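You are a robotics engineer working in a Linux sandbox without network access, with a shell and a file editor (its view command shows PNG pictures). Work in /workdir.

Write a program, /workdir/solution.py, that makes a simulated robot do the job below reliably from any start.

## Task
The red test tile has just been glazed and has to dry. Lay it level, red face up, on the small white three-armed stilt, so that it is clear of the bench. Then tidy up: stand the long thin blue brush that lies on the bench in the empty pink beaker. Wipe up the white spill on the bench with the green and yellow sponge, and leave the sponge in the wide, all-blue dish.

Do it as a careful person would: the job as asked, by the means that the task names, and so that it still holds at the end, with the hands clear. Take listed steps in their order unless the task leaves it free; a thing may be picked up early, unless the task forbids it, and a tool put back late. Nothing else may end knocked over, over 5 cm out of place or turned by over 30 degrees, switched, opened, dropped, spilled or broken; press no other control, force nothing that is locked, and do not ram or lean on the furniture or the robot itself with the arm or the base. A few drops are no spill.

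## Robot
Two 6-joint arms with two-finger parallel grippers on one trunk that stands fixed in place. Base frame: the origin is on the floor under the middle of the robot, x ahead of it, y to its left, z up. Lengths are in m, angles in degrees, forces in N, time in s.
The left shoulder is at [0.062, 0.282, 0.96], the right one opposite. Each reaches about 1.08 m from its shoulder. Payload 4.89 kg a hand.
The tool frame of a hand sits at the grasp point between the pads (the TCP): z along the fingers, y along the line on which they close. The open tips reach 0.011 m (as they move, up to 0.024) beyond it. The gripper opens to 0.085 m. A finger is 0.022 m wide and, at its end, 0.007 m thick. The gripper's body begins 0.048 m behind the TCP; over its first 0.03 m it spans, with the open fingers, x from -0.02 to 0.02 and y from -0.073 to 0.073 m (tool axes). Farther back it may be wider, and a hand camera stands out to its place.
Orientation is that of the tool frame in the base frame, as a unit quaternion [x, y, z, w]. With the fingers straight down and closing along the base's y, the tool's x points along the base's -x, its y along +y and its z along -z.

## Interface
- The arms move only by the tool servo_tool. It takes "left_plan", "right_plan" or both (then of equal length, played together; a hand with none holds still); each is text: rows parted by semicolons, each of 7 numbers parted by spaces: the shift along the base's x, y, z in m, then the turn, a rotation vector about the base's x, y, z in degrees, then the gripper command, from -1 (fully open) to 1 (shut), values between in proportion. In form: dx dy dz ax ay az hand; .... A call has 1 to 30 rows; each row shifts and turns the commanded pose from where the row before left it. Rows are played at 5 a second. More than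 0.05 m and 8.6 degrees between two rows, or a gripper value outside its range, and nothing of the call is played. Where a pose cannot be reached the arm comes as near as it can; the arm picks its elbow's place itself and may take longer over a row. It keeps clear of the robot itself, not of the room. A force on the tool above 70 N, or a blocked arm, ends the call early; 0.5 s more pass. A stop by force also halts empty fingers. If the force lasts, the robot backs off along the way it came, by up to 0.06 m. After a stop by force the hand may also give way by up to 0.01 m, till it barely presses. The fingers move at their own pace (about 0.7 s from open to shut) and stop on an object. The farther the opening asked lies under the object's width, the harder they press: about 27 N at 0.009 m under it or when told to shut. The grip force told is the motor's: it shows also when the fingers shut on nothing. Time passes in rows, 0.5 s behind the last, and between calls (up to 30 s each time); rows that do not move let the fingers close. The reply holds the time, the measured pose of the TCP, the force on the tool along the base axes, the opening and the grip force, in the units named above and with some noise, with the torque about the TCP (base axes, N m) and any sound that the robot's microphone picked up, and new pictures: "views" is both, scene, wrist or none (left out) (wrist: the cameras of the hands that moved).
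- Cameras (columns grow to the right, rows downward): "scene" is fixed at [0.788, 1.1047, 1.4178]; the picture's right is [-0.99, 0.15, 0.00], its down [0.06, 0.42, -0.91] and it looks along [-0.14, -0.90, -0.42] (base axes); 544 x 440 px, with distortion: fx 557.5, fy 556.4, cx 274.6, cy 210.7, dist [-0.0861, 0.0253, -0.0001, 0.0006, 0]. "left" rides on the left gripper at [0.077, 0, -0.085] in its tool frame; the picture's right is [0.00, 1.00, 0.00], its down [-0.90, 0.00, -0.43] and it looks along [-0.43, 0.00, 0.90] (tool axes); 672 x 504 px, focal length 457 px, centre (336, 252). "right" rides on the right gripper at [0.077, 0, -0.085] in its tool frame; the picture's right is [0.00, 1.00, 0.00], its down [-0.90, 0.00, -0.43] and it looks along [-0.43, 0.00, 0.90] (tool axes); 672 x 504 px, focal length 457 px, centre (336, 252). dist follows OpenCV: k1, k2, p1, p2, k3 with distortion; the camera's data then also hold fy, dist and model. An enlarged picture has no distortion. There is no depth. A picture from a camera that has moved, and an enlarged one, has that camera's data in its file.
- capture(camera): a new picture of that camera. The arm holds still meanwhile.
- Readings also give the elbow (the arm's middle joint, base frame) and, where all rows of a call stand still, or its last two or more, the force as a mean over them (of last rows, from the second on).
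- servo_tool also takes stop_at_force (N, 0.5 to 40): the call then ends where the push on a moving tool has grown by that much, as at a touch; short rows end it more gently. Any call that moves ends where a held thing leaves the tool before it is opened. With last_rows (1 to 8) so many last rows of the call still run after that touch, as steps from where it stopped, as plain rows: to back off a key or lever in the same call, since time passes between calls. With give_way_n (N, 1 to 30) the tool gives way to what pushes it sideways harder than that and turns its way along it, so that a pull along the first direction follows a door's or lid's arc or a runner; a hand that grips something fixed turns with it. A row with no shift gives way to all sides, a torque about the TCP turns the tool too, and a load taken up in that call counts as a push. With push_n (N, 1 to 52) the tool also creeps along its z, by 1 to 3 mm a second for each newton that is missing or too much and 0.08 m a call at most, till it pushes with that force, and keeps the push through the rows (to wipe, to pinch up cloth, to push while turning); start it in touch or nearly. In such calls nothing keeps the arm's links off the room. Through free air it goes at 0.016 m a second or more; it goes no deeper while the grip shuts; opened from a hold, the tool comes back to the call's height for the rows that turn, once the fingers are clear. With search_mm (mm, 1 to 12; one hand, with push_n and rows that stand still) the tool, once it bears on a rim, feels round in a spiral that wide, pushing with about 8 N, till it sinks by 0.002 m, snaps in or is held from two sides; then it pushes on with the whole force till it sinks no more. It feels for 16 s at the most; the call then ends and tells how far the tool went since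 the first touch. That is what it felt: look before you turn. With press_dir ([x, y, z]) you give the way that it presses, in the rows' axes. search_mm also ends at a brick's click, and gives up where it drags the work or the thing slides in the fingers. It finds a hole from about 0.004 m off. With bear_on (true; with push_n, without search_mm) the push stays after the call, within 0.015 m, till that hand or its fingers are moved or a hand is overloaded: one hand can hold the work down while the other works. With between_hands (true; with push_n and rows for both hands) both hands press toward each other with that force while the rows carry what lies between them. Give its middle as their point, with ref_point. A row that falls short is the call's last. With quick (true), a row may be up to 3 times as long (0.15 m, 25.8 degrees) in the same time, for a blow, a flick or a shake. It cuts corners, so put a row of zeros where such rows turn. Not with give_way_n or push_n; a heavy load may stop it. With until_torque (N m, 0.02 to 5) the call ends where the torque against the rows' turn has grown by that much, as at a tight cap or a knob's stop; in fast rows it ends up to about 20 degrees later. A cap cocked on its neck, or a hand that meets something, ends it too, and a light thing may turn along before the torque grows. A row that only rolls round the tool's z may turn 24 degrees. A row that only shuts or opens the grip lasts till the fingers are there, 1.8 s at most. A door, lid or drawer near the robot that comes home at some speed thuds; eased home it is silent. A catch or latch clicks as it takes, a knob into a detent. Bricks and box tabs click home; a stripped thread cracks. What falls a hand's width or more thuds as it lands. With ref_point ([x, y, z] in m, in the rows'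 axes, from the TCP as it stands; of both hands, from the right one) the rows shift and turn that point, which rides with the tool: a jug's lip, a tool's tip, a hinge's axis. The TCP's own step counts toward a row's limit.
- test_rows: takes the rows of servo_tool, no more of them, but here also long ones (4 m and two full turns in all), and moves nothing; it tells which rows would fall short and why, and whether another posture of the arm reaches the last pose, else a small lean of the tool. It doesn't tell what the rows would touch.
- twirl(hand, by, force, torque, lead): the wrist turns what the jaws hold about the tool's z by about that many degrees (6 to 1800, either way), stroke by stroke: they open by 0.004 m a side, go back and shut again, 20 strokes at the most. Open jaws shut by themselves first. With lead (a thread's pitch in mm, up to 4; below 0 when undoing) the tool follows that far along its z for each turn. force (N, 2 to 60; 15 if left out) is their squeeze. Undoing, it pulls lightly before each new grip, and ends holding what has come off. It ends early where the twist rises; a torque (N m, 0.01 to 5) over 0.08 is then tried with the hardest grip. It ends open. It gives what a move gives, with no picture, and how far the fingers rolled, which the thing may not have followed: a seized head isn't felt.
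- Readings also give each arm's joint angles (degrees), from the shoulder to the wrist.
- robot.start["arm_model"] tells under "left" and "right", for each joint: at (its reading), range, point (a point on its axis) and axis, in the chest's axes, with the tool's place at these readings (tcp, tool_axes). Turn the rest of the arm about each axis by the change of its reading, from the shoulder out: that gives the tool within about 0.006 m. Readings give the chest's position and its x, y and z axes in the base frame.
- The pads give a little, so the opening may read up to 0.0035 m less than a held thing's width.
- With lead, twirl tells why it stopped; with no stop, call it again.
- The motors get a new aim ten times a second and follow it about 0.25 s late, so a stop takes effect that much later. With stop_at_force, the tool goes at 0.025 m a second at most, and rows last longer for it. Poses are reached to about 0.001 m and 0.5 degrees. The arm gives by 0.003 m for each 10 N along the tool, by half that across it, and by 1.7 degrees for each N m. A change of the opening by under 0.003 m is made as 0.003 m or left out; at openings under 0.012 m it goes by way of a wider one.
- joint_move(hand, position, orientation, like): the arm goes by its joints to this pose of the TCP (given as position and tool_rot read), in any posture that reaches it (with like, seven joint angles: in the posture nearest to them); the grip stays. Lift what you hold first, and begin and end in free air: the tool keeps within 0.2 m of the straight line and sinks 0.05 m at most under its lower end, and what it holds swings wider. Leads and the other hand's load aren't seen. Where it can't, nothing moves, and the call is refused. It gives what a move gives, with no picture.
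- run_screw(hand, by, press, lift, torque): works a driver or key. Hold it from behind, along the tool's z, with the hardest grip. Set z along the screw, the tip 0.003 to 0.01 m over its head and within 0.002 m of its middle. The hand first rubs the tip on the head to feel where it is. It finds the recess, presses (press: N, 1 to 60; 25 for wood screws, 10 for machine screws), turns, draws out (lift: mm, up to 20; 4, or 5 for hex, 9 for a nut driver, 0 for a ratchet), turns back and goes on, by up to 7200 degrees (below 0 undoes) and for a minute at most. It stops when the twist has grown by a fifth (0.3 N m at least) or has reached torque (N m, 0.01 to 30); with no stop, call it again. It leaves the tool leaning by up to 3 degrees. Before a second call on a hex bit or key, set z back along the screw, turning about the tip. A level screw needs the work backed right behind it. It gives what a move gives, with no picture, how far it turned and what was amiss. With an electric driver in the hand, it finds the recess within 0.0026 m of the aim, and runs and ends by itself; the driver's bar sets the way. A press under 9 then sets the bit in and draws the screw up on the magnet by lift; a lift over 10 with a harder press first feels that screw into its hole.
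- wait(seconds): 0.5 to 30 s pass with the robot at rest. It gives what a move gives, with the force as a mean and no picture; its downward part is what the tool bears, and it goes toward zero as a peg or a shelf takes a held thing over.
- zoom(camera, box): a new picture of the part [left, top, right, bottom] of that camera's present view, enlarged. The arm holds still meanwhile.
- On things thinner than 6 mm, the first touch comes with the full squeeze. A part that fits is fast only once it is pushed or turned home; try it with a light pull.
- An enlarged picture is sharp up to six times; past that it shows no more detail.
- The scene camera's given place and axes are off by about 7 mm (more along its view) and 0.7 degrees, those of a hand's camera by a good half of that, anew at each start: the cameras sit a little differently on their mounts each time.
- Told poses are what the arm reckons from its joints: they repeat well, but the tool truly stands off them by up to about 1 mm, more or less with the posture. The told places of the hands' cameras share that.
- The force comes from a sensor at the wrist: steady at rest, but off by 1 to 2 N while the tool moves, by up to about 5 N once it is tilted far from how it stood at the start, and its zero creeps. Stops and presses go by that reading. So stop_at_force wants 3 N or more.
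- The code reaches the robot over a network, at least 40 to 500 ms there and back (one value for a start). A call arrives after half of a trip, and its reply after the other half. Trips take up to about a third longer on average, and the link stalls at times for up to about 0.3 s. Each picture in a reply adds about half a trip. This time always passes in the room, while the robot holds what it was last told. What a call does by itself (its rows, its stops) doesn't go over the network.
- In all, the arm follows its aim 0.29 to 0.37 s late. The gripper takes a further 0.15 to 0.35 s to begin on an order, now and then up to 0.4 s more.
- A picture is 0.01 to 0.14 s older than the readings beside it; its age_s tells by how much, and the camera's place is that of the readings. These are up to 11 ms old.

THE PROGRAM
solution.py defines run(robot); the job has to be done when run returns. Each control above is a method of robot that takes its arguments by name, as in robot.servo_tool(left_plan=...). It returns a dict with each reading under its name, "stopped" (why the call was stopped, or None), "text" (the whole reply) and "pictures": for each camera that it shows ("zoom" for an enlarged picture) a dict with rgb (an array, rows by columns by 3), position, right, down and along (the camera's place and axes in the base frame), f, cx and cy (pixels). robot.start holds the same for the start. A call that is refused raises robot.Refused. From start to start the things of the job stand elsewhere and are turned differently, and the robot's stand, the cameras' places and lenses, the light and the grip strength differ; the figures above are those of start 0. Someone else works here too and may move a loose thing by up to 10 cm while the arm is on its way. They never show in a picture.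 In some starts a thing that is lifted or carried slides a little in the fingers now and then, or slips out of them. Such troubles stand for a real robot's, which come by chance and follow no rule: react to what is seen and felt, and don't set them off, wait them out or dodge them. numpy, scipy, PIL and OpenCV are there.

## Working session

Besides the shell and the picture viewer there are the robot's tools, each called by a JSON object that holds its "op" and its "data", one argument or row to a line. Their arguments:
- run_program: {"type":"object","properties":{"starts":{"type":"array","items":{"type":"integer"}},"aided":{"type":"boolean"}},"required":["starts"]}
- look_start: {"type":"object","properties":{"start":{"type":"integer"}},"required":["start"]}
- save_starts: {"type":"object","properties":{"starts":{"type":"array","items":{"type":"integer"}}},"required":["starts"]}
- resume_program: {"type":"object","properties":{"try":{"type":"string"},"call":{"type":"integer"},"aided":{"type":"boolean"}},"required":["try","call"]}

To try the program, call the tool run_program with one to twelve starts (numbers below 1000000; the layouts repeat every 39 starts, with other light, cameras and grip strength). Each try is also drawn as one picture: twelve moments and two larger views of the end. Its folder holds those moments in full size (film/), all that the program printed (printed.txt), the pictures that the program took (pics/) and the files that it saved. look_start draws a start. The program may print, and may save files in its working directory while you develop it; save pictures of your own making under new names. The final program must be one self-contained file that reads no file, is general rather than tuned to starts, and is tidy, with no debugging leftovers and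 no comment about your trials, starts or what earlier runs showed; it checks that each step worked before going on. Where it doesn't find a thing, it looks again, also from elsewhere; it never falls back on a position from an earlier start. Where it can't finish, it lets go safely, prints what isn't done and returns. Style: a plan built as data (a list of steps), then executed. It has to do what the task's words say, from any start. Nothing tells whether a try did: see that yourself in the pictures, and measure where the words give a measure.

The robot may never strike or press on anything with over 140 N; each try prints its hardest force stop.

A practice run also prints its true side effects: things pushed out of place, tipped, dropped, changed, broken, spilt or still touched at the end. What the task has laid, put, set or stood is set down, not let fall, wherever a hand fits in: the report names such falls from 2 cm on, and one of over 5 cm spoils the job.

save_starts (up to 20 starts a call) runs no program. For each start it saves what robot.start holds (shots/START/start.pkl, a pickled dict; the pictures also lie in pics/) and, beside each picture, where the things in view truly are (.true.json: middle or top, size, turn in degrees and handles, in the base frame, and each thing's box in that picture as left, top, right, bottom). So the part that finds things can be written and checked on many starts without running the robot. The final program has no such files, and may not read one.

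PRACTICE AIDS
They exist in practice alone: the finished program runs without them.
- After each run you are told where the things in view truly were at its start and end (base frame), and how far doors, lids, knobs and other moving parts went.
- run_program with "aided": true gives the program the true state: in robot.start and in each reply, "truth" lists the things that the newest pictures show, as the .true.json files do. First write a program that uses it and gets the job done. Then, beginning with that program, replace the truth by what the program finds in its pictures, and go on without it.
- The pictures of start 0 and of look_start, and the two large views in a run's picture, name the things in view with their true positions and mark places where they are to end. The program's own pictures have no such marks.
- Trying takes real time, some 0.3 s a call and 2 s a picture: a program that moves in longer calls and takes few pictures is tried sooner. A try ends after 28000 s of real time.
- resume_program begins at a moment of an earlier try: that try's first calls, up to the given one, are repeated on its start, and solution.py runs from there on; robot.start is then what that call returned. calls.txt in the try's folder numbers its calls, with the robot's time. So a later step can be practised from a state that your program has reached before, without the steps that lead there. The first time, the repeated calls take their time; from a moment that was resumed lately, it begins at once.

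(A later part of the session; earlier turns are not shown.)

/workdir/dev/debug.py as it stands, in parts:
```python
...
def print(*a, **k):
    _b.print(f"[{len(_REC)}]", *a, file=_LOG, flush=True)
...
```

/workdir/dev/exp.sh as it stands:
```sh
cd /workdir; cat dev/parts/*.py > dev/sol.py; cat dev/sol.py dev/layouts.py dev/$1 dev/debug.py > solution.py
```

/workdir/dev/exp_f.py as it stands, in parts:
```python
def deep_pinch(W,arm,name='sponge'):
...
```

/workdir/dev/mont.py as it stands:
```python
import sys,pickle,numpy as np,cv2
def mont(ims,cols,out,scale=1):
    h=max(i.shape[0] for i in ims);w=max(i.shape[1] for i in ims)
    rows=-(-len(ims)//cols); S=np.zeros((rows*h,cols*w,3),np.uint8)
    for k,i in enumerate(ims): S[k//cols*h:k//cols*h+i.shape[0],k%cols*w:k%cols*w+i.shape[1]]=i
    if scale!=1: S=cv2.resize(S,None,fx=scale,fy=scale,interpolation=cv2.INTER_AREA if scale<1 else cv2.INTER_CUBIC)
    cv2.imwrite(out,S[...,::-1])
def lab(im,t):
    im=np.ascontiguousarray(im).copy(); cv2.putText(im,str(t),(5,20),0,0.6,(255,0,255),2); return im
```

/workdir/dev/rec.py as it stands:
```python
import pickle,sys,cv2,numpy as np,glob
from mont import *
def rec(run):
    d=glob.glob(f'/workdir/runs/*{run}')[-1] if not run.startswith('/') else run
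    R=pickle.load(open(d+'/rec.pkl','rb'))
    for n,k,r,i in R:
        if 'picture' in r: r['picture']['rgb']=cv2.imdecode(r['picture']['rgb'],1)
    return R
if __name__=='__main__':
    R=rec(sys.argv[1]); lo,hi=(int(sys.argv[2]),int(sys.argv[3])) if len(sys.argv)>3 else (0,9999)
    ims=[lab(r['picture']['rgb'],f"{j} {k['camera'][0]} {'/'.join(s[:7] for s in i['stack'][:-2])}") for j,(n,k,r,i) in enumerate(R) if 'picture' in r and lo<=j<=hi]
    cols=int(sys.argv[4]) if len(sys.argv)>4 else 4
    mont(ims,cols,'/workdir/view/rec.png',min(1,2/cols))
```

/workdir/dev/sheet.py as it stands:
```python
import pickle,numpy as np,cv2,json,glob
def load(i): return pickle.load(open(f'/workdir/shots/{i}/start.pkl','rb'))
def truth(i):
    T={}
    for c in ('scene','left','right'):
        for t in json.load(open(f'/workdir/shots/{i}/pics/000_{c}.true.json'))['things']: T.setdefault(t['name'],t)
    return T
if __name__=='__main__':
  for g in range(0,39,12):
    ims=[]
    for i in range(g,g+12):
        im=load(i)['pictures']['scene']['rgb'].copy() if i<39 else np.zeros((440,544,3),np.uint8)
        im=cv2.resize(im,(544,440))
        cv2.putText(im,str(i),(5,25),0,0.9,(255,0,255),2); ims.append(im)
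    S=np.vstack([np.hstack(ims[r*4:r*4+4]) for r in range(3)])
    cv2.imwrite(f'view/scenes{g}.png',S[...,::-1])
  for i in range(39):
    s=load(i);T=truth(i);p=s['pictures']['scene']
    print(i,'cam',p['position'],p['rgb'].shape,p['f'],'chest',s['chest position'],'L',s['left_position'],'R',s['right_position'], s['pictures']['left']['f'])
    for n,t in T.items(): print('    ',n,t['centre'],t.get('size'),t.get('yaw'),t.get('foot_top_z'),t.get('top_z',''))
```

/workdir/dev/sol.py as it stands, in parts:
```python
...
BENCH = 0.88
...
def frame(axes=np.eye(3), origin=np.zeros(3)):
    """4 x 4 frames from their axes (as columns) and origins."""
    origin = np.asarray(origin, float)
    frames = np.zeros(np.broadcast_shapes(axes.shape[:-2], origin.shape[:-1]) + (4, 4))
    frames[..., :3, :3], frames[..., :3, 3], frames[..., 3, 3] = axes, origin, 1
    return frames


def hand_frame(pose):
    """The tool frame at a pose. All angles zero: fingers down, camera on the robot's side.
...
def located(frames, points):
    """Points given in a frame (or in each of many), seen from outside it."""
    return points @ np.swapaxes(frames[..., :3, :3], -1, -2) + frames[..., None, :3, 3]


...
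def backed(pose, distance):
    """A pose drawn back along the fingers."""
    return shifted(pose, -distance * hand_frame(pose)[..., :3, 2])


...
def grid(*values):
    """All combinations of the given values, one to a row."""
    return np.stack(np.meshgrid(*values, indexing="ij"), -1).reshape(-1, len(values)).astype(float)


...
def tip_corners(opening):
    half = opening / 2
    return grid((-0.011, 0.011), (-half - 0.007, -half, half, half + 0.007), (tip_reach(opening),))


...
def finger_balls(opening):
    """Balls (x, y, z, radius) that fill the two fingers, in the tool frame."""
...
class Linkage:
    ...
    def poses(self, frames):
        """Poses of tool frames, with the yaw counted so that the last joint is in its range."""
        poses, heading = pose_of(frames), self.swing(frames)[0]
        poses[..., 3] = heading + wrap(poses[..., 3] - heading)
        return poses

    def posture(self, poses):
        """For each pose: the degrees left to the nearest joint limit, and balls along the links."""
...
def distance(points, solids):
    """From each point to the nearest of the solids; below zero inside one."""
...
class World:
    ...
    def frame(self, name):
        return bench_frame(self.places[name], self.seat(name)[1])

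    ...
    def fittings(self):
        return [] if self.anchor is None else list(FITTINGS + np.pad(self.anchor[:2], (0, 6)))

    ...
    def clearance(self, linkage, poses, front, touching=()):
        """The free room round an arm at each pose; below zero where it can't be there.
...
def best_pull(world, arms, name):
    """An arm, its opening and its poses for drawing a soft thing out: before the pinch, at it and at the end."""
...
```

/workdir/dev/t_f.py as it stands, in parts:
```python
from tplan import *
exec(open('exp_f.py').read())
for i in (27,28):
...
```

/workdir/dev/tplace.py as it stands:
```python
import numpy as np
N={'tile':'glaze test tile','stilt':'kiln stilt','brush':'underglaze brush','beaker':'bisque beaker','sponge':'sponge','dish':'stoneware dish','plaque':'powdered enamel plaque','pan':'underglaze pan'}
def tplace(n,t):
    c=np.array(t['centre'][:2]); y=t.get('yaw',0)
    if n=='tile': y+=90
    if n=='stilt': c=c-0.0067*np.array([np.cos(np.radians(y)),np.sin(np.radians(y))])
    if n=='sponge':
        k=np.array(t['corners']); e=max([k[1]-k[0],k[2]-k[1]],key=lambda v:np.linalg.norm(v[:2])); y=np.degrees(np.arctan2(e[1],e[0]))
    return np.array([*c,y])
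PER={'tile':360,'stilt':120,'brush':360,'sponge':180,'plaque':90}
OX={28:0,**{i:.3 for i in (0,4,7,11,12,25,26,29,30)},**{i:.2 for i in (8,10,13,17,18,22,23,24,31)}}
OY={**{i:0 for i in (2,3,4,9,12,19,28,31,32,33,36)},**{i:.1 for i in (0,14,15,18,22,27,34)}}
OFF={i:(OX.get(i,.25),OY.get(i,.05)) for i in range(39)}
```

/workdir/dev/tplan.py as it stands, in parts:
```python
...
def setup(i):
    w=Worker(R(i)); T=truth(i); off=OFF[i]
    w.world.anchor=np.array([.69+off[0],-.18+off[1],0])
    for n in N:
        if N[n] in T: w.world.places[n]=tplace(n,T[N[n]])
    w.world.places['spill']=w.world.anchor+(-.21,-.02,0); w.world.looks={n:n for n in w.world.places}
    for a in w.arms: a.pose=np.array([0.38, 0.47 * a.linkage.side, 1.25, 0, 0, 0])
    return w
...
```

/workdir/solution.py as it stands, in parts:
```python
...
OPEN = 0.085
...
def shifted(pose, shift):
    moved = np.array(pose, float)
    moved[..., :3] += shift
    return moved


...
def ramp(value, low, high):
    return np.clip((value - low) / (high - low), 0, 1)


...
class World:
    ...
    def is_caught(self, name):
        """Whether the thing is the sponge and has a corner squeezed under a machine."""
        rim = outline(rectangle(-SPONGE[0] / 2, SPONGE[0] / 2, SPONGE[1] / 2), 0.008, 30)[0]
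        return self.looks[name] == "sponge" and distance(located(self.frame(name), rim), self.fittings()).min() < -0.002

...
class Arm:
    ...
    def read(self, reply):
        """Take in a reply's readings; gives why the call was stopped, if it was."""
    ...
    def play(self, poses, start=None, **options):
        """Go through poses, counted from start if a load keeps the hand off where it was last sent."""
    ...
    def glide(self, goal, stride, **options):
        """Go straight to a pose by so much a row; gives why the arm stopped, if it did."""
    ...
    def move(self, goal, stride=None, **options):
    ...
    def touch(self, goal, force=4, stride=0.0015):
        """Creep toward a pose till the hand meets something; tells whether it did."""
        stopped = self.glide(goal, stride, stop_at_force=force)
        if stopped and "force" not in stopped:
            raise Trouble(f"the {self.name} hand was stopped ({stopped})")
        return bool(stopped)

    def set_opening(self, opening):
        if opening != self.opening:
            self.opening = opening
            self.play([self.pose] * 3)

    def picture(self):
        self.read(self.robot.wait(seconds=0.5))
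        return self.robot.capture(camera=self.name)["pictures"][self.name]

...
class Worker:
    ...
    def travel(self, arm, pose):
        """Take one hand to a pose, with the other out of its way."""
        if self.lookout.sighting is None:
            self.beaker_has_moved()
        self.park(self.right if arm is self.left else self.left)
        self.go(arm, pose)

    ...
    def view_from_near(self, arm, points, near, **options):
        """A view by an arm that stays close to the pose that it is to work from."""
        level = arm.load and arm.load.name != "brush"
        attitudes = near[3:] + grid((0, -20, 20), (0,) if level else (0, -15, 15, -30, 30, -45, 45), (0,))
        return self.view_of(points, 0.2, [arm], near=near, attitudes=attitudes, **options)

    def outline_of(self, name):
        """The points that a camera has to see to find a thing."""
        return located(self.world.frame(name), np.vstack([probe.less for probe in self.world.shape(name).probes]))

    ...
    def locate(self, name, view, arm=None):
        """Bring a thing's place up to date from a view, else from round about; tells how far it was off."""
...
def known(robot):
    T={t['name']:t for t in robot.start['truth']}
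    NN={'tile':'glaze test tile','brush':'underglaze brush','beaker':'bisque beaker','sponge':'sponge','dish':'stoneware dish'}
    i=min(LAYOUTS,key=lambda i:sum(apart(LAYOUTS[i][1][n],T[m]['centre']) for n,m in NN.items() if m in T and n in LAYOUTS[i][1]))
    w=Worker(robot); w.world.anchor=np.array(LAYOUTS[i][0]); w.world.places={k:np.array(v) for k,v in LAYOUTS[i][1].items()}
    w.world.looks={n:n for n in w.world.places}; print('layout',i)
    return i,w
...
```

View /workdir/view/rec.png

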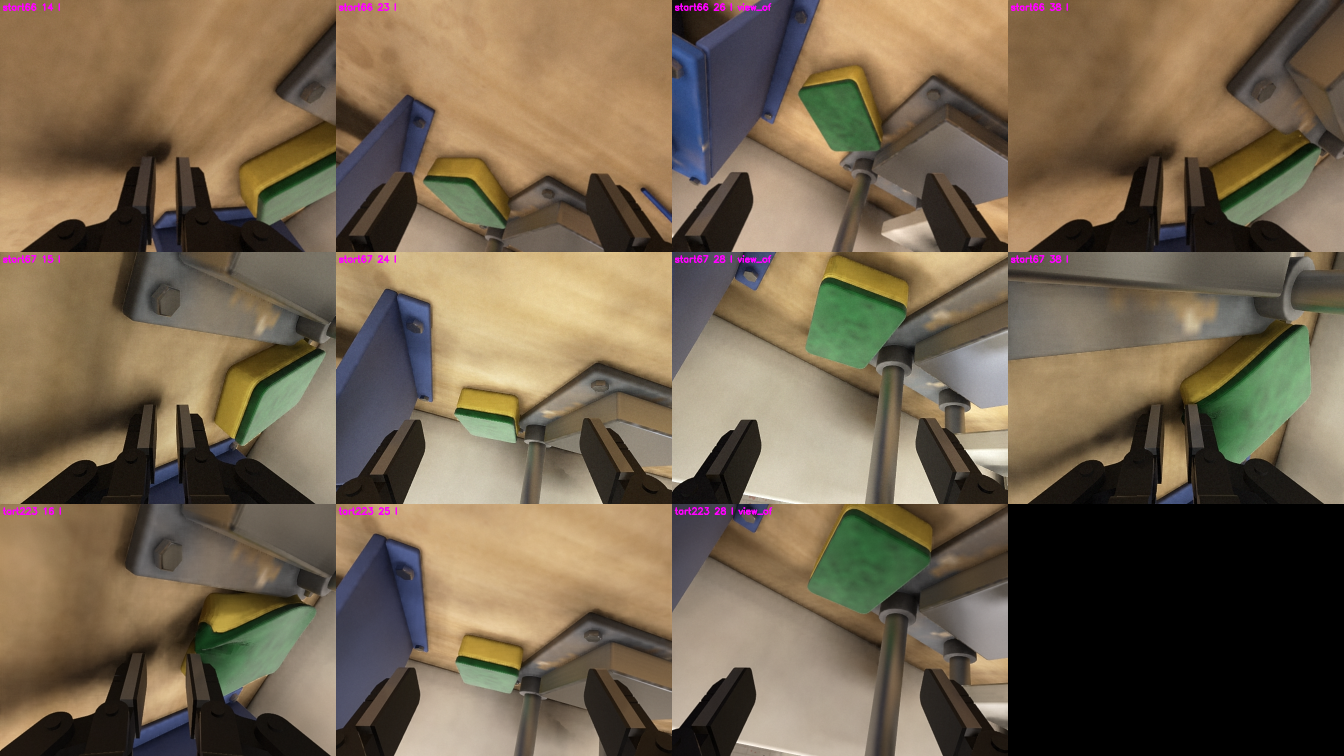

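```bash
cd /workdir/dev; cat > thook.py <<'E'
from tplan import *
def corner(W):
    rim=located(W.frame('sponge'),grid((-.045,.045),(-.03,.03),(.008,)))
    d=distance(rim,W.fittings()); return rim[np.argmin(d)],d.min()
def sweeps(W,arm,x0,x1,y,opening=0):
    att=grid(np.arange(-180,180,15),np.arange(-45,46,7.5),np.arange(-30,31,6))
    T=hand_frame(np.pad(att,((0,0),(3,0))))
    tips=located(T,tip_corners(opening)); 
    base=np.column_stack([-tips[...,0].mean(1), y-tips[...,1].max(1), BENCH+.002-tips[...,2].min(1)])
    room=np.full(len(T),.02); P=[]
    for x in np.linspace(x0,x1,6):
        p=arm.linkage.poses(frame(T[:,:3,:3],base+(x,0,0))); P.append(p); r=room>0
        room[r]=np.minimum(room[r],W.clearance(arm.linkage,p[r],finger_balls(opening),('sponge','bench','spill')))
    for b in (.02,.045):
        r=room>0; room[r]=np.minimum(room[r],W.clearance(arm.linkage,backed(P[0],b)[r],finger_balls(opening),('sponge','bench','spill')))
    return P[0],T[:,:3,2],room
if __name__=='__main__':
  for i in (27,28):
    w=setup(i); W=w.world; c,d=corner(W); print(i,(c-W.anchor).round(3),d)
    for arm in w.arms:
      for nm,a,b in (('pull',.05,-.07),('push',-.06,.05)):
        P,z,room=sweeps(W,arm,c[0]+a,c[0]+b,W.anchor[1]+.195-.006)
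        ok=np.flatnonzero(room>.003); ok=ok[np.argsort(np.abs(z[ok,0])+.5*np.abs(z[ok,1]))]
        print(' ',arm.name,nm,len(ok),[(P[k,3:].round().tolist(),z[k].round(2).tolist(),round(room[k]*1000)) for k in ok[:4]])
E
python thook.py; grep -il -e wedge -e hook exp_*.py; head -c 900 exp_a.py; echo; head -c 700 exp_b.py
```

```text
27 [0.095 0.207 0.888] -0.008000016
  left pull 0 []
  left push 0 []
  right pull 0 []
  right push 0 []
28 [0.185 0.206 0.888] -0.008000016
  left pull 0 []
  left push 0 []
  right pull 0 []
  right push 0 []
def run(robot):
    i,w=known(robot)
    L,Rr=w.left,w.right
    if i==28:
        w.park(Rr); L.set_opening(0)
        w.go(L,np.array([0.5183,-0.038,1.0369,19,37,-2]))
        L.move(np.array([.79,-.0237,.9735,2.5,34.3,0]))
        print(L.glide(np.array([.83,-.0215,.964,0.2,33.9,0]),0.002),L.pose)
        robot.capture(camera='scene'); robot.capture(camera='left')
        for p in ((.40,-.25,1.3,30,35,0),(.48,-.16,1.42,45,15,0),(.42,-.22,1.06,35,80,0)):
            print(Rr.glide(np.array(p,float),.04),Rr.pose); Rr.picture()
        L.glide(backed(L.pose,.1),.02)
        return
    grips=[g for g in grips_on('sponge')]
    opts=[(min(r,.015)-g.cost,a,g,p) for a in w.arms for g in grips for p,r in [room_to_grip(w.world,a,'sponge',g)] if r>.005]
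    _,a,g,p=max(opts,key=lambda o:o[0])
    print(a.name,p)
    a.set_opening(.078)
    w.travel(a,backed(p,g.standoff)); w.reach_down(a,p,'spo
def run(robot):
    import os,re
    i,w=known(robot)
    S=int(re.search(r'start(\d+)',os.getcwd()).group(1))//39
    grips=[g for g in grips_on('sponge')]
    opts=[(min(r,.015)-g.cost,a,g,p) for a in w.arms for g in grips for p,r in [room_to_grip(w.world,a,'sponge',g)] if r>.005]
    _,a,g,p=max(opts,key=lambda o:o[0])
    asked,ahead,way=[(.02,.01,0),(0,.01,0),(.012,0,0),(.012,.012,40)][S]
    p=shifted(p,ahead*bench_frame(w.world.places['sponge'])[:3,0]*np.sign(bench_frame(w.world.places['sponge'])[0,0]))
    print('S',S,a.name,p.round(3))
    a.set_opening(.078)
    w.travel(a,backed(p,g.standoff))
    def at(opening,h):
        q=p.copy(); q[2]+=BENCH+h-located(hand_frame(p),tip_corne
```

```bash
cd /workdir/dev; cat > thook2.py <<'E'
from thook import *
for i in (27,28):
    w=setup(i); W=w.world; c,d=corner(W); arm=w.left
    for nm,a,b in (('pull',.05,-.07),('push',-.06,.05),('pushshort',-.06,.02)):
      for off in (.006,.012,.02):
        P,z,room=sweeps(W,arm,c[0]+a,c[0]+b,W.anchor[1]+.195-off)
        ok=np.argsort(-room)
        print(i,nm,off,(room>.002).sum(),[(P[k,3:].round().tolist(),z[k].round(2).tolist(),round(room[k]*1000)) for k in ok[:2]])
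    p=best_pull(W,[arm],'sponge')[3]; print(p[:3]-W.anchor*(1,1,0), arm.linkage.posture(p[None])[0])
E
python thook2.py
```

```text
27 pull 0.006 0 [([0.0, 45.0, 0.0], [0.71, 0.0, -0.71], -1), ([-180.0, -45.0, 0.0], [0.71, 0.0, -0.71], -1)]
27 pull 0.012 0 [([30.0, 45.0, -30.0], [0.79, 0.05, -0.61], 0), ([-150.0, -45.0, 30.0], [0.79, 0.05, -0.61], 0)]
27 pull 0.02 3 [([150.0, -45.0, -30.0], [0.79, -0.05, -0.61], 7), ([30.0, 45.0, -30.0], [0.79, 0.05, -0.61], 3)]
27 push 0.006 0 [([0.0, 45.0, -6.0], [0.71, -0.07, -0.7], 0), ([-180.0, -45.0, 6.0], [0.71, -0.07, -0.7], 0)]
27 push 0.012 2 [([-0.0, 45.0, -6.0], [0.71, -0.07, -0.7], 2), ([-180.0, -45.0, 6.0], [0.71, -0.07, -0.7], 2)]
27 push 0.02 8 [([150.0, -45.0, -30.0], [0.79, -0.05, -0.61], 8), ([-165.0, -45.0, 18.0], [0.74, -0.03, -0.67], 4)]
27 pushshort 0.006 28 [([-135.0, -45.0, 30.0], [0.75, 0.25, -0.61], 7), ([-135.0, -38.0, 30.0], [0.71, 0.15, -0.69], 7)]
27 pushshort 0.012 37 [([-135.0, -38.0, 30.0], [0.71, 0.15, -0.69], 12), ([30.0, 38.0, -18.0], [0.65, 0.09, -0.75], 12)]
27 pushshort 0.02 60 [([30.0, 45.0, -18.0], [0.72, 0.16, -0.67], 16), ([-150.0, -45.0, 18.0], [0.72, 0.16, -0.67], 16)]
[0.05631075 0.13693928 0.91400165] [10.32327946]
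28 pull 0.006 0 [([90.0, -15.0, -24.0], [0.39, -0.26, -0.88], -10), ([-90.0, 15.0, 24.0], [0.39, -0.26, -0.88], -10)]
28 pull 0.012 0 [([30.0, 15.0, -12.0], [0.32, -0.04, -0.94], -10), ([-150.0, -15.0, 12.0], [0.32, -0.04, -0.94], -10)]
28 pull 0.02 0 [([135.0, -45.0, 12.0], [0.4, -0.6, -0.69], -10), ([-45.0, 45.0, -12.0], [0.4, -0.6, -0.69], -10)]
28 push 0.006 0 [([-0.0, 38.0, -6.0], [0.61, -0.08, -0.79], 0), ([-180.0, -38.0, 6.0], [0.61, -0.08, -0.79], 0)]
28 push 0.012 0 [([-180.0, -45.0, -24.0], [0.71, 0.29, -0.65], 0), ([-150.0, -45.0, 30.0], [0.79, 0.05, -0.61], 0)]
28 push 0.02 0 [([-180.0, -38.0, 6.0], [0.61, -0.08, -0.79], 0), ([-0.0, 38.0, -6.0], [0.61, -0.08, -0.79], 0)]
28 pushshort 0.006 0 [([-180.0, -38.0, 6.0], [0.61, -0.08, -0.79], 0), ([-0.0, 38.0, -6.0], [0.61, -0.08, -0.79], 0)]
28 pushshort 0.012 0 [([-180.0, -45.0, -24.0], [0.71, 0.29, -0.65], 0), ([30.0, 45.0, -30.0], [0.79, 0.05, -0.61], 0)]
28 pushshort 0.02 0 [([-150.0, -38.0, 24.0], [0.69, 0.02, -0.72], 0), ([-135.0, -30.0, 24.0], [0.6, 0.1, -0.79], 0)]
[0.13046829 0.14203106 0.91148294] [45.11213796]
```

```bash
cd /workdir/dev; cat > t24.py <<'E'
from sol import *
from rec import rec
import sys
for run in sys.argv[1:]:
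    R=rec(run); print(run); out=[]; n0=0
    for j,(n,k,r,i) in enumerate(R):
        if 'draw_out' in i['stack'] and n=='servo_tool' and 'left_plan' in k and not {'travel','locate'}&set(i['stack']):
            f=np.array(r['left_contact_force']); p=r['left_position']
            if 'touch' in i['stack']: out.append(f'\n  [{j}]'); x0=p[0]; n0+=1
            else: out.append(f"{(p[0]-x0)*1000:.0f}:{np.hypot(*f[:2]):.0f}N w{r['left_grip_width']*1000:.0f}/{r['left_finger_force']:.0f}{'S' if r['stopped'] else ''} |")
        if n=='capture' and out and out[-1].endswith('|'):
            t=[x['centre'] for x in r.get('truth',[]) if x['name']=='sponge']; out.append(f'{j}{t}')
        if n0>5: break
    print(' '.join(out))
E
python t24.py 024_start27 024_start105 024_start183 024_start144 024_start145 024_start106
```

```text
024_start27Traceback (most recent call last):
  File "/workdir/dev/t24.py", line 10, in <module>
    else: out.append(f"{(p[0]-x0)*1000:.0f}:{np.hypot(*f[:2]):.0f}N w{r['left_grip_width']*1000:.0f}/{r['left_finger_force']:.0f}{'S' if r['stopped'] else ''} |")
                              ^^
NameError: name 'x0' is not defined. Did you mean: 'n0'?
```

```bash
cd /workdir/dev; sed -i 's/out=\[\]; n0=0/out=[]; n0=0; x0=0/' t24.py; python t24.py 024_start27 024_start105 024_start183 024_start144 024_start145 024_start106 | sed 's/| //g'
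```

```text
024_start27
981:1N w70/0 
  [196] -0:4N w21/13 -68:1N w16/0S -68:1N w70/0 -96:1N w70/0 -96:1N w85/0 204[[1.024, 0.072, 0.896]] -35:1N w70/0 
  [210] 0:5N w20/11 -68:8N w17/3 -65:1N w41/0 -310:3N w41/0 -320:1N w41/0 -320:1N w70/0 -348:1N w70/0 -348:1N w85/0 221[[1.021, 0.073, 0.896]] -40:1N w70/0 
  [257] -1:4N w20/12 -68:1N w15/0S -68:1N w70/0 -90:1N w70/0 -90:1N w85/0 265[[1.023, 0.072, 0.896]] -41:0N w70/0 
  [271] -0:5N w20/13 -67:9N w18/4 -65:7N w41/1 -309:3N w42/0 -320:1N w41/0 -320:1N w71/0 -347:1N w71/0 -347:1N w85/0 282[[1.008, 0.015, 0.899]]
024_start105
975:1N w70/0 
  [185] -0:5N w19/16 -70:1N w16/1S -70:0N w71/0 -97:1N w71/0 -97:1N w85/0 193[[1.025, 0.072, 0.896]] -41:1N w70/0 
  [200] -0:6N w20/16 -68:9N w17/4 -65:7N w41/1 -310:3N w41/0 -320:0N w40/0 -320:0N w70/0 -347:1N w70/0 -347:1N w85/0 211[[1.768, 0.0, 0.016]]
024_start183
947:0N w70/0 
  [193] -0:5N w20/12 -68:0N w15/1S -68:1N w70/0 -96:0N w70/0 -96:0N w85/0 201[[1.024, 0.072, 0.896]] -36:1N w70/0 
  [207] -1:5N w20/13 -71:0N w24/1S -71:0N w71/0 -98:0N w71/0 -98:0N w85/0 215[[1.023, 0.073, 0.896]] -33:1N w70/0 
  [221] -0:4N w20/13 -66:3N w16/1S -66:0N w70/0 -95:0N w70/0 -94:0N w85/0 229[[1.024, 0.072, 0.896]] -31:0N w70/0 
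  [235] -1:5N w20/13 -71:1N w16/0S -70:1N w70/0 -98:1N w70/0 -98:1N w85/0 243[[1.023, 0.072, 0.896]] -34:1N w70/0 
  [249] -0:4N w20/13 -70:1N w16/0 -70:0N w41/0 -304:0N w41/0 -321:0N w41/0 -321:1N w70/0 -348:1N w70/0 -348:1N w85/0 260[[1.021, 0.073, 0.896]] -37:1N w70/0 
  [295]
024_start144
946:2N w70/0 
  [194] -0:8N w19/13 -69:2N w3/0S -69:2N w70/0 -97:2N w70/0 -97:2N w85/0 202[[1.026, 0.072, 0.897]] 
  [207] -0:5N w19/12 -68:2N w16/2S -67:4N w85/0 -92:11N w84/0 214[[0.919, 0.044, 0.913]]
024_start145
803:1N w70/0 
  [147] -0:6N w20/13 -69:1N w15/0S -69:1N w71/0 -102:1N w71/0 -102:1N w85/0 156[[0.849, -0.024, 0.896]] -122:2N w70/0 
  [163] -1:5N w20/13 -66:8N w17/3 -66:1N w41/0 -282:2N w41/0 -282:0N w71/0 -314:1N w71/0 -314:1N w85/0 173[[0.843, -0.023, 0.896]] 
  [209] -1:3N w22/15 -66:1N w15/0S -66:1N w85/0 -98:1N w85/0 217[[0.848, -0.025, 0.897]] -27:1N w70/0 
  [223] -1:4N w19/11 -65:1N w16/0S -65:1N w70/0 -99:0N w70/0 -100:1N w85/0 231[[0.847, -0.024, 0.897]] -125:1N w70/0 
  [238] -0:4N w22/15 -67:1N w16/0S -66:1N w70/0 -97:1N w70/0 -97:0N w85/0 247[[0.852, -0.024, 0.899]] 
  [253]
024_start106
797:1N w70/0 
  [145] -0:4N w18/12 -66:4N w16/1S -65:5N w70/0 -97:13N w68/0 -93:12N w84/0 160[[0.741, -0.023, 0.896]]
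```

```bash
cd /workdir/dev; python - <<'E'
src=open('exp_f.py').read()
open('exp_h.py','w').write(src[:src.index('def run')]+'''
def run(robot):
    import os,re
    i,w=known(robot); W=w.world; arm=w.left; name='sponge'
    S=int(re.search(r'start(\\d+)',os.getcwd()).group(1))//39%4
    deep=i==28 and S%2
    press=(0,0,.006,.006)[S]
    print('V',deep,press)
    def look(entry):
        w.locate(name,w.view_from_near(arm,w.outline_of(name),entry,subject=name))
        print('now',W.looks[name],(W.places[name]-W.anchor).round(3).tolist())
    for attempt in range(5):
        if deep: m,opening,entry,pose,loc,room=deep_pinch(W,arm)
        else: _,opening,entry,pose,end=best_pull(W,[arm],name)
        arm.set_opening(opening); w.travel(arm,entry); arm.touch(pose,force=10,stride=.004)
        arm.set_opening(0); out=[f'{arm.width*1000:.0f}/{arm.squeeze:.0f}']
        drop=located(hand_frame(pose),tip_corners(.005))[:,2].min()-BENCH-.002+press
        way=shifted(np.tile(pose,(49,1)),np.column_stack([np.linspace(0,-.16,49),np.zeros(49),-drop*ramp(np.arange(49),0,4)]))
        peak=0; last=arm.pose
        for k in range(1,49,6):
            st=arm.play(way[k:k+6],start=last); last=way[k+5]; f=np.hypot(*arm.force[:2])
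            out.append(f'{f:.0f}/{arm.width*1000:.0f}')
            if st or (peak>8 and f<.4*peak): break
            peak=max(peak,f)
        print(' '.join(out),'ST' if st else '',round(arm.force[2]))
        arm.picture()
        arm.glide(shifted(pose,(-.17,0,.001)),.008); arm.picture()
        arm.set_opening(.03); arm.set_opening(OPEN); arm.move(shifted(arm.pose,(entry-pose)[:3]*1.3),stride=.008); arm.picture(); look(entry)
        if not W.is_caught(name): print('FREE'); break
''')
E
cd /workdir; sh dev/exp.sh exp_h.py; python -c "import ast;s=open('solution.py').read();ast.parse(s);print('press=(0' in s)"
```

```text
True
```

{"op": "run_program", "data": {
  "starts": [27,66,105,144,28,67,106,145],
  "aided": true
}}

```text
start 27: the program ran to its end; ended at 48 s after 31 calls; force stops 0; side effects: clay sponge tipped; clay sponge was laid on the spill, not wiped over it; picture: runs/026_start27/film.png
truly, at the start (base frame, m): glaze test tile middle [0.659, 0.106, 0.884], turned 66.0 degrees; kiln stilt middle [0.806, 0.301, 0.884], turned -178.0 degrees; underglaze brush middle [0.916, 0.269, 0.884], turned 75.0 degrees; bisque beaker middle [0.727, 0.402, 0.932], turned 58.0 degrees; sponge middle [1.027, 0.073, 0.896]; stoneware dish middle [0.834, -0.326, 0.895], turned -89.0 degrees; powdered enamel plaque middle [0.689, 0.28, 0.882], turned -80.0 degrees; underglaze pan middle [0.719, -0.28, 0.89], turned -90.0 degrees
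truly, at the end (base frame, m): glaze test tile middle [0.659, 0.106, 0.884], turned 66.0 degrees; kiln stilt middle [0.806, 0.301, 0.884], turned -178.0 degrees; underglaze brush middle [0.916, 0.269, 0.884], turned 75.0 degrees; bisque beaker middle [0.727, 0.402, 0.932], turned 58.0 degrees; sponge middle [0.84, 0.096, 0.913]; stoneware dish middle [0.834, -0.326, 0.895], turned -89.0 degrees; tile press ram middle [1.015, 0.2, 1.009], slid to -0.0 (shut 0.0, open 0.06); tile press lever middle [0.993, 0.158, 1.233], turned to -0.0 degrees (shut 0.0, open 70.0); banding wheel top middle [1.02, 0.47, 0.96], turned to -0.0 degrees (shut 0.0, open 360.0); banding wheel middle [1.02, 0.47, 0.915], turned -90.0 degrees; powdered enamel plaque middle [0.689, 0.28, 0.882], turned -80.0 degrees; clay bench cloths drawer middle [0.756, 0.221, 0.76], slid to 0.0 (shut 0.0, open 0.317); clay extruder ram middle [1.01, -0.08, 1.156], slid to -0.0 (shut 0.0, open 0.075); clay slug middle [0.63, -0.45, 0.902], turned -90.0 degrees; clay bench tools drawer middle [0.756, 0.221, 0.65], slid to 0.0 (shut 0.0, open 0.317)
truly, parts that move: tile press ram slides from 0 (shut) to 60 (open) mm: -0 at the start, -0 to -0 on the way, -0 at the end; clay extruder ram slides from 0 (shut) to 75 (open) mm: -0 at the start, -0 to -0 on the way, -0 at the end; tile press lever turns from 0 (shut) to 70 (open) degrees: -0 at the start, -0 to -0 on the way, -0 at the end; clay bench cloths drawer slides from 0 (shut) to 317 (open) mm: 0 at the start, 0 to 0 on the way, 0 at the end; clay bench stamps drawer slides from 0 (shut) to 317 (open) mm: 0 at the start, 0 to 0 on the way, 0 at the end; clay bench tools drawer slides from 0 (shut) to 317 (open) mm: 0 at the start, 0 to 0 on the way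, 0 at the end; banding wheel top turns from 0 (shut) to 360 (open) degrees: -0 at the start, -0 to -0 on the way, -0 at the end; clay extruder lever turns from 0 (shut) to 70 (open) degrees: -0 at the start, -0 to -0 on the way, -0 at the end

start 66: the program ran to its end; ended at 51 s after 31 calls; force stops 0; side effects: clay sponge tipped; clay sponge was laid on the spill, not wiped over it; picture: runs/026_start66/film.png
truly, at the start (base frame, m): glaze test tile middle [0.659, 0.106, 0.884], turned 66.0 degrees; kiln stilt middle [0.806, 0.301, 0.884], turned -178.0 degrees; underglaze brush middle [0.916, 0.269, 0.884], turned 75.0 degrees; bisque beaker middle [0.727, 0.402, 0.932], turned 58.0 degrees; sponge middle [1.027, 0.073, 0.896]; stoneware dish middle [0.834, -0.326, 0.895], turned -89.0 degrees; powdered enamel plaque middle [0.689, 0.28, 0.882], turned -80.0 degrees; underglaze pan middle [0.719, -0.28, 0.89], turned -90.0 degrees
truly, at the end (base frame, m): glaze test tile middle [0.659, 0.106, 0.884], turned 66.0 degrees; kiln stilt middle [0.806, 0.301, 0.884], turned -178.0 degrees; underglaze brush middle [0.916, 0.269, 0.884], turned 75.0 degrees; bisque beaker middle [0.727, 0.402, 0.932], turned 58.0 degrees; sponge middle [0.848, 0.086, 0.913]; stoneware dish middle [0.834, -0.326, 0.895], turned -89.0 degrees; tile press ram middle [1.015, 0.2, 1.009], slid to -0.0 (shut 0.0, open 0.06); tile press lever middle [0.993, 0.158, 1.233], turned to -0.0 degrees (shut 0.0, open 70.0); banding wheel top middle [1.02, 0.47, 0.96], turned to -0.0 degrees (shut 0.0, open 360.0); banding wheel middle [1.02, 0.47, 0.915], turned -90.0 degrees; powdered enamel plaque middle [0.689, 0.28, 0.882], turned -80.0 degrees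; clay bench cloths drawer middle [0.756, 0.221, 0.76], slid to 0.0 (shut 0.0, open 0.317); clay slug middle [0.63, -0.45, 0.902], turned -90.0 degrees; clay bench tools drawer middle [0.756, 0.221, 0.65], slid to 0.0 (shut 0.0, open 0.317)
truly, parts that move: tile press ram slides from 0 (shut) to 60 (open) mm: -0 at the start, -0 to -0 on the way, -0 at the end; clay extruder ram slides from 0 (shut) to 75 (open) mm: -0 at the start, -0 to -0 on the way, -0 at the end; tile press lever turns from 0 (shut) to 70 (open) degrees: -0 at the start, -0 to -0 on the way, -0 at the end; clay bench cloths drawer slides from 0 (shut) to 317 (open) mm: 0 at the start, 0 to 0 on the way, 0 at the end; clay bench stamps drawer slides from 0 (shut) to 317 (open) mm: 0 at the start, 0 to 0 on the way, 0 at the end; clay bench tools drawer slides from 0 (shut) to 317 (open) mm: 0 at the start, 0 to 0 on the way, 0 at the end; banding wheel top turns from 0 (shut) to 360 (open) degrees: -0 at the start, -0 to -0 on the way, -0 at the end; clay extruder lever turns from 0 (shut) to 70 (open) degrees: -0 at the start, -0 to -0 on the way, -0 at the end

start 105: the program ran to its end; ended at 110 s after 64 calls; force stops 0; side effects: clay sponge tipped; clay sponge was laid on the spill, not wiped over it; picture: runs/026_start105/film.png
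truly, at the start (base frame, m): glaze test tile middle [0.659, 0.106, 0.884], turned 66.0 degrees; kiln stilt middle [0.806, 0.301, 0.884], turned -178.0 degrees; underglaze brush middle [0.916, 0.269, 0.884], turned 75.0 degrees; bisque beaker middle [0.727, 0.402, 0.932], turned 58.0 degrees; sponge middle [1.027, 0.073, 0.896]; stoneware dish middle [0.834, -0.326, 0.895], turned -89.0 degrees
truly, at the end (base frame, m): glaze test tile middle [0.659, 0.106, 0.884], turned 66.0 degrees; kiln stilt middle [0.806, 0.301, 0.884], turned -178.0 degrees; underglaze brush middle [0.936, 0.286, 0.884], turned 90.0 degrees; bisque beaker middle [0.727, 0.402, 0.932], turned 58.0 degrees; sponge middle [0.748, 0.177, 0.913]; stoneware dish middle [0.834, -0.326, 0.895], turned -89.0 degrees; tile press lever middle [0.993, 0.158, 1.233], turned to -0.0 degrees (shut 0.0, open 70.0); banding wheel top middle [1.02, 0.47, 0.96], turned to -0.0 degrees (shut 0.0, open 360.0); tile press ram middle [1.015, 0.2, 1.009], slid to -0.0 (shut 0.0, open 0.06); powdered enamel plaque middle [0.689, 0.28, 0.882], turned -80.0 degrees; banding wheel middle [1.02, 0.47, 0.915], turned -90.0 degrees; clay slug middle [0.63, -0.45, 0.902], turned -90.0 degrees
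truly, parts that move: tile press ram slides from 0 (shut) to 60 (open) mm: -0 at the start, -0 to -0 on the way, -0 at the end; clay extruder ram slides from 0 (shut) to 75 (open) mm: -0 at the start, -0 to -0 on the way, -0 at the end; tile press lever turns from 0 (shut) to 70 (open) degrees: -0 at the start, -0 to -0 on the way, -0 at the end; clay bench cloths drawer slides from 0 (shut) to 317 (open) mm: 0 at the start, 0 to 0 on the way, 0 at the end; clay bench stamps drawer slides from 0 (shut) to 317 (open) mm: 0 at the start, 0 to 0 on the way, 0 at the end; clay bench tools drawer slides from 0 (shut) to 317 (open) mm: 0 at the start, 0 to 0 on the way, 0 at the end; banding wheel top turns from 0 (shut) to 360 (open) degrees: -0 at the start, -0 to -0 on the way, -0 at the end; clay extruder lever turns from 0 (shut) to 70 (open) degrees: -0 at the start, -0 to -0 on the way, -0 at the end

start 144: the program ran to its end; ended at 49 s after 31 calls; force stops 0; side effects: clay sponge tipped; clay sponge was laid on the spill, not wiped over it; picture: runs/026_start144/film.png
truly, at the start (base frame, m): glaze test tile middle [0.659, 0.106, 0.884], turned 66.0 degrees; kiln stilt middle [0.806, 0.301, 0.884], turned -178.0 degrees; underglaze brush middle [0.916, 0.269, 0.884], turned 75.0 degrees; bisque beaker middle [0.727, 0.402, 0.932], turned 58.0 degrees; sponge middle [1.027, 0.073, 0.896]; stoneware dish middle [0.834, -0.326, 0.895], turned -89.0 degrees; powdered enamel plaque middle [0.689, 0.28, 0.882], turned -80.0 degrees; underglaze pan middle [0.719, -0.28, 0.89], turned -90.0 degrees
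truly, at the end (base frame, m): glaze test tile middle [0.659, 0.106, 0.884], turned 66.0 degrees; kiln stilt middle [0.806, 0.301, 0.884], turned -178.0 degrees; underglaze brush middle [0.916, 0.269, 0.884], turned 75.0 degrees; bisque beaker middle [0.727, 0.402, 0.932], turned 58.0 degrees; sponge middle [0.877, 0.028, 0.927]; stoneware dish middle [0.834, -0.326, 0.895], turned -89.0 degrees; tile press ram middle [1.015, 0.2, 1.009], slid to -0.0 (shut 0.0, open 0.06); tile press lever middle [0.993, 0.158, 1.233], turned to -0.0 degrees (shut 0.0, open 70.0); banding wheel top middle [1.02, 0.47, 0.96], turned to -0.0 degrees (shut 0.0, open 360.0); powdered enamel plaque middle [0.689, 0.28, 0.882], turned -80.0 degrees; clay bench cloths drawer middle [0.756, 0.221, 0.76], slid to 0.0 (shut 0.0, open 0.317); clay extruder ram middle [1.01, -0.08, 1.156], slid to -0.0 (shut 0.0, open 0.075); clay slug middle [0.63, -0.45, 0.902], turned -90.0 degrees; clay bench tools drawer middle [0.756, 0.221, 0.65], slid to 0.0 (shut 0.0, open 0.317)
truly, parts that move: tile press ram slides from 0 (shut) to 60 (open) mm: -0 at the start, -0 to -0 on the way, -0 at the end; clay extruder ram slides from 0 (shut) to 75 (open) mm: -0 at the start, -0 to -0 on the way, -0 at the end; tile press lever turns from 0 (shut) to 70 (open) degrees: -0 at the start, -0 to -0 on the way, -0 at the end; clay bench cloths drawer slides from 0 (shut) to 317 (open) mm: 0 at the start, 0 to 0 on the way, 0 at the end; clay bench stamps drawer slides from 0 (shut) to 317 (open) mm: 0 at the start, 0 to 0 on the way, 0 at the end; clay bench tools drawer slides from 0 (shut) to 317 (open) mm: 0 at the start, 0 to 0 on the way, 0 at the end; banding wheel top turns from 0 (shut) to 360 (open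) degrees: -0 at the start, -0 to -0 on the way, -0 at the end; clay extruder lever turns from 0 (shut) to 70 (open) degrees: -0 at the start, -0 to -0 on the way, -0 at the end

start 28: the program ran to its end; ended at 69 s after 37 calls; force stops 0; side effects: clay sponge tipped; clay sponge was laid on the spill, not wiped over it; picture: runs/026_start28/film.png
truly, at the start (base frame, m): glaze test tile middle [0.415, -0.012, 0.884], turned -159.0 degrees; kiln stilt middle [0.344, 0.071, 0.884], turned 77.0 degrees; underglaze brush middle [0.548, 0.124, 0.884], turned 69.0 degrees; bisque beaker middle [0.452, 0.448, 0.932], turned 86.0 degrees; sponge middle [0.852, -0.023, 0.896]; stoneware dish middle [0.62, -0.34, 0.895], turned 5.0 degrees; tile press lever middle [0.743, 0.058, 1.233], turned to -0.0 degrees (shut 0.0, open 70.0); clay extruder ram middle [0.76, -0.18, 1.156], slid to -0.0 (shut 0.0, open 0.075); powdered enamel plaque middle [0.45, 0.18, 0.882], turned -80.0 degrees; tile press ram middle [0.765, 0.1, 1.009], slid to -0.0 (shut 0.0, open 0.06); underglaze pan middle [0.48, -0.38, 0.89], turned -90.0 degrees
truly, at the end (base frame, m): glaze test tile middle [0.415, -0.012, 0.884], turned -159.0 degrees; underglaze brush middle [0.548, 0.124, 0.884], turned 69.0 degrees; bisque beaker middle [0.452, 0.448, 0.932], turned 86.0 degrees; sponge middle [0.723, -0.04, 0.927]; stoneware dish middle [0.62, -0.34, 0.895], turned 5.0 degrees; tile press lever middle [0.743, 0.058, 1.233], turned to -0.0 degrees (shut 0.0, open 70.0); tile press ram middle [0.765, 0.1, 1.009], slid to -0.0 (shut 0.0, open 0.06); powdered enamel plaque middle [0.45, 0.18, 0.882], turned -80.0 degrees; banding wheel top middle [0.77, 0.37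, 0.96], turned to -0.0 degrees (shut 0.0, open 360.0); clay bench cloths drawer middle [0.506, 0.121, 0.76], slid to 0.0 (shut 0.0, open 0.317); banding wheel middle [0.77, 0.37, 0.915], turned -90.0 degrees; clay extruder ram middle [0.76, -0.18, 1.156], slid to -0.0 (shut 0.0, open 0.075); stoneware clay lump middle [0.45, 0.7, 0.934]; terracotta clay lump middle [0.6, 0.68, 0.934]
truly, parts that move: tile press lever turns from 0 (shut) to 70 (open) degrees: -0 at the start, -0 to -0 on the way, -0 at the end; clay extruder ram slides from 0 (shut) to 75 (open) mm: -0 at the start, -0 to -0 on the way, -0 at the end; tile press ram slides from 0 (shut) to 60 (open) mm: -0 at the start, -0 to -0 on the way, -0 at the end; clay bench cloths drawer slides from 0 (shut) to 317 (open) mm: 0 at the start, 0 to 0 on the way, 0 at the end; banding wheel top turns from 0 (shut) to 360 (open) degrees: -0 at the start, -0 to -0 on the way, -0 at the end; clay bench tools drawer slides from 0 (shut) to 317 (open) mm: 0 at the start, 0 to 0 on the way, 0 at the end; clay bench stamps drawer slides from 0 (shut) to 317 (open) mm: 0 at the start, 0 to 0 on the way, 0 at the end

start 67: the program ran to its end; ended at 56 s after 26 calls; force stops 0; side effects: clay sponge tipped; clay sponge was laid on the spill, not wiped over it; picture: runs/026_start67/film.png
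truly, at the start (base frame, m): glaze test tile middle [0.415, -0.012, 0.884], turned -159.0 degrees; kiln stilt middle [0.344, 0.071, 0.884], turned 77.0 degrees; underglaze brush middle [0.548, 0.124, 0.884], turned 69.0 degrees; bisque beaker middle [0.452, 0.448, 0.932], turned 86.0 degrees; sponge middle [0.852, -0.023, 0.896]; stoneware dish middle [0.62, -0.34, 0.895], turned 5.0 degrees; clay extruder ram middle [0.76, -0.18, 1.156], slid to -0.0 (shut 0.0, open 0.075); clay extruder lever middle [0.751, -0.222, 1.328], turned to -0.0 degrees (shut 0.0, open 70.0); tile press lever middle [0.743, 0.058, 1.233], turned to -0.0 degrees (shut 0.0, open 70.0); underglaze pan middle [0.48, -0.38, 0.89], turned -90.0 degrees; powdered enamel plaque middle [0.45, 0.18, 0.882], turned -80.0 degrees; tile press ram middle [0.765, 0.1, 1.009], slid to -0.0 (shut 0.0, open 0.06)
truly, at the end (base frame, m): glaze test tile middle [0.415, -0.012, 0.884], turned -159.0 degrees; kiln stilt middle [0.344, 0.071, 0.884], turned 77.0 degrees; underglaze brush middle [0.548, 0.124, 0.884], turned 69.0 degrees; bisque beaker middle [0.452, 0.448, 0.932], turned 86.0 degrees; sponge middle [0.716, -0.015, 0.928]; stoneware dish middle [0.62, -0.34, 0.895], turned 5.0 degrees; tile press ram middle [0.765, 0.1, 1.009], slid to -0.0 (shut 0.0, open 0.06); clay extruder ram middle [0.76, -0.18, 1.156], slid to -0.0 (shut 0.0, open 0.075); tile press lever middle [0.743, 0.058, 1.233], turned to -0.0 degrees (shut 0.0, open 70.0); clay slug middle [0.38, -0.55, 0.902], turned -90.0 degrees; clay extruder lever middle [0.751, -0.222, 1.328], turned to -0.0 degrees (shut 0.0, open 70.0); underglaze pan middle [0.48, -0.38, 0.89], turned -90.0 degrees; clay scrap middle [0.45, -0.65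, 0.907], turned -90.0 degrees; powdered enamel plaque middle [0.45, 0.18, 0.882], turned -80.0 degrees; banding wheel top middle [0.77, 0.37, 0.96], turned to -0.0 degrees (shut 0.0, open 360.0); banding wheel middle [0.77, 0.37, 0.915], turned -90.0 degrees
truly, parts that move: clay extruder ram slides from 0 (shut) to 75 (open) mm: -0 at the start, -0 to -0 on the way, -0 at the end; clay extruder lever turns from 0 (shut) to 70 (open) degrees: -0 at the start, -0 to -0 on the way, -0 at the end; tile press lever turns from 0 (shut) to 70 (open) degrees: -0 at the start, -0 to -0 on the way, -0 at the end; tile press ram slides from 0 (shut) to 60 (open) mm: -0 at the start, -0 to -0 on the way, -0 at the end; clay bench cloths drawer slides from 0 (shut) to 317 (open) mm: 0 at the start, 0 to 0 on the way, 0 at the end; banding wheel top turns from 0 (shut) to 360 (open) degrees: -0 at the start, -0 to -0 on the way, -0 at the end; clay bench tools drawer slides from 0 (shut) to 317 (open) mm: 0 at the start, 0 to 0 on the way, 0 at the end

start 106: the program ran to its end; ended at 53 s after 27 calls; force stops 0; side effects: clay sponge was laid on the spill, not wiped over it; picture: runs/026_start106/film.png
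truly, at the start (base frame, m): glaze test tile middle [0.415, -0.012, 0.884], turned -159.0 degrees; kiln stilt middle [0.344, 0.071, 0.884], turned 77.0 degrees; underglaze brush middle [0.548, 0.124, 0.884], turned 69.0 degrees; bisque beaker middle [0.452, 0.448, 0.932], turned 86.0 degrees; sponge middle [0.852, -0.023, 0.896]; stoneware dish middle [0.62, -0.34, 0.895], turned 4.0 degrees; clay extruder lever middle [0.751, -0.222, 1.328], turned to -0.0 degrees (shut 0.0, open 70.0); clay extruder ram middle [0.76, -0.18, 1.156], slid to -0.0 (shut 0.0, open 0.075); tile press lever middle [0.743, 0.058, 1.233], turned to -0.0 degrees (shut 0.0, open 70.0); powdered enamel plaque middle [0.45, 0.18, 0.882], turned -80.0 degrees; underglaze pan middle [0.48, -0.38, 0.89], turned -90.0 degrees
truly, at the end (base frame, m): glaze test tile middle [0.415, -0.012, 0.884], turned -159.0 degrees; kiln stilt middle [0.344, 0.071, 0.884], turned 77.0 degrees; underglaze brush middle [0.548, 0.124, 0.884], turned 69.0 degrees; bisque beaker middle [0.452, 0.448, 0.932], turned 86.0 degrees; sponge middle [0.854, -0.024, 0.9]; stoneware dish middle [0.62, -0.34, 0.895], turned 4.0 degrees; tile press lever middle [0.743, 0.058, 1.233], turned to -0.0 degrees (shut 0.0, open 70.0); tile press ram middle [0.765, 0.1, 1.009], slid to -0.0 (shut 0.0, open 0.06); clay extruder ram middle [0.76, -0.18, 1.156], slid to -0.0 (shut 0.0, open 0.075); powdered enamel plaque middle [0.45, 0.18, 0.882], turned -80.0 degrees; banding wheel top middle [0.77, 0.37, 0.96], turned to -0.0 degrees (shut 0.0, open 360.0); clay slug middle [0.38, -0.55, 0.902], turned -90.0 degrees; banding wheel middle [0.77, 0.37, 0.915], turned -90.0 degrees; clay extruder lever middle [0.751, -0.222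, 1.328], turned to -0.0 degrees (shut 0.0, open 70.0); underglaze pan middle [0.48, -0.38, 0.89], turned -90.0 degrees; clay scrap middle [0.45, -0.65, 0.907], turned -90.0 degrees
truly, parts that move: clay extruder lever turns from 0 (shut) to 70 (open) degrees: -0 at the start, -0 to -0 on the way, -0 at the end; clay extruder ram slides from 0 (shut) to 75 (open) mm: -0 at the start, -0 to -0 on the way, -0 at the end; tile press lever turns from 0 (shut) to 70 (open) degrees: -0 at the start, -0 to -0 on the way, -0 at the end; tile press ram slides from 0 (shut) to 60 (open) mm: -0 at the start, -0 to -0 on the way, -0 at the end; clay bench cloths drawer slides from 0 (shut) to 317 (open) mm: 0 at the start, 0 to 0 on the way, 0 at the end; banding wheel top turns from 0 (shut) to 360 (open) degrees: -0 at the start, -0 to -0 on the way, -0 at the end; clay bench tools drawer slides from 0 (shut) to 317 (open) mm: 0 at the start, 0 to 0 on the way, 0 at the end

start 145: the program ran to its end; ended at 57 s after 31 calls; force stops 0; side effects: clay sponge tipped; clay sponge was laid on the spill, not wiped over it; picture: runs/026_start145/film.png
truly, at the start (base frame, m): glaze test tile middle [0.415, -0.012, 0.884], turned -159.0 degrees; kiln stilt middle [0.344, 0.071, 0.884], turned 77.0 degrees; underglaze brush middle [0.548, 0.124, 0.884], turned 69.0 degrees; bisque beaker middle [0.452, 0.448, 0.932], turned 86.0 degrees; sponge middle [0.852, -0.023, 0.896]; stoneware dish middle [0.62, -0.34, 0.895], turned 5.0 degrees; tile press lever middle [0.743, 0.058, 1.233], turned to -0.0 degrees (shut 0.0, open 70.0); powdered enamel plaque middle [0.45, 0.18, 0.882], turned -80.0 degrees; tile press ram middle [0.765, 0.1, 1.009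], slid to -0.0 (shut 0.0, open 0.06); banding wheel top middle [0.77, 0.37, 0.96], turned to -0.0 degrees (shut 0.0, open 360.0); clay extruder lever middle [0.751, -0.222, 1.328], turned to -0.0 degrees (shut 0.0, open 70.0); banding wheel middle [0.77, 0.37, 0.915], turned -90.0 degrees; clay extruder ram middle [0.76, -0.18, 1.156], slid to -0.0 (shut 0.0, open 0.075)
truly, at the end (base frame, m): glaze test tile middle [0.415, -0.012, 0.884], turned -159.0 degrees; kiln stilt middle [0.344, 0.071, 0.884], turned 77.0 degrees; underglaze brush middle [0.548, 0.124, 0.884], turned 69.0 degrees; bisque beaker middle [0.452, 0.448, 0.932], turned 86.0 degrees; sponge middle [0.734, 0.001, 0.91]; stoneware dish middle [0.62, -0.34, 0.895], turned 5.0 degrees; tile press lever middle [0.743, 0.058, 1.233], turned to -0.0 degrees (shut 0.0, open 70.0); tile press ram middle [0.765, 0.1, 1.009], slid to -0.0 (shut 0.0, open 0.06); powdered enamel plaque middle [0.45, 0.18, 0.882], turned -80.0 degrees; banding wheel top middle [0.77, 0.37, 0.96], turned to -0.0 degrees (shut 0.0, open 360.0); clay slug middle [0.38, -0.55, 0.902], turned -90.0 degrees; banding wheel middle [0.77, 0.37, 0.915], turned -90.0 degrees; underglaze pan middle [0.48, -0.38, 0.89], turned -90.0 degrees; clay extruder ram middle [0.76, -0.18, 1.156], slid to -0.0 (shut 0.0, open 0.075); clay scrap middle [0.45, -0.65, 0.907], turned -90.0 degrees
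truly, parts that move: tile press lever turns from 0 (shut) to 70 (open) degrees: -0 at the start, -0 to -0 on the way, -0 at the end; tile press ram slides from 0 (shut) to 60 (open) mm: -0 at the start, -0 to -0 on the way, -0 at the end; banding wheel top turns from 0 (shut) to 360 (open) degrees: -0 at the start, -0 to -0 on the way, -0 at the end; clay extruder lever turns from 0 (shut) to 70 (open) degrees: -0 at the start, -0 to -0 on the way, -0 at the end; clay extruder ram slides from 0 (shut) to 75 (open) mm: -0 at the start, -0 to -0 on the way, -0 at the end; clay bench cloths drawer slides from 0 (shut) to 317 (open) mm: 0 at the start, 0 to 0 on the way, 0 at the end; clay bench tools drawer slides from 0 (shut) to 317 (open) mm: 0 at the start, 0 to 0 on the way, 0 at the end; clay bench stamps drawer slides from 0 (shut) to 317 (open) mm: 0 at the start, 0 to 0 on the way, 0 at the end
```

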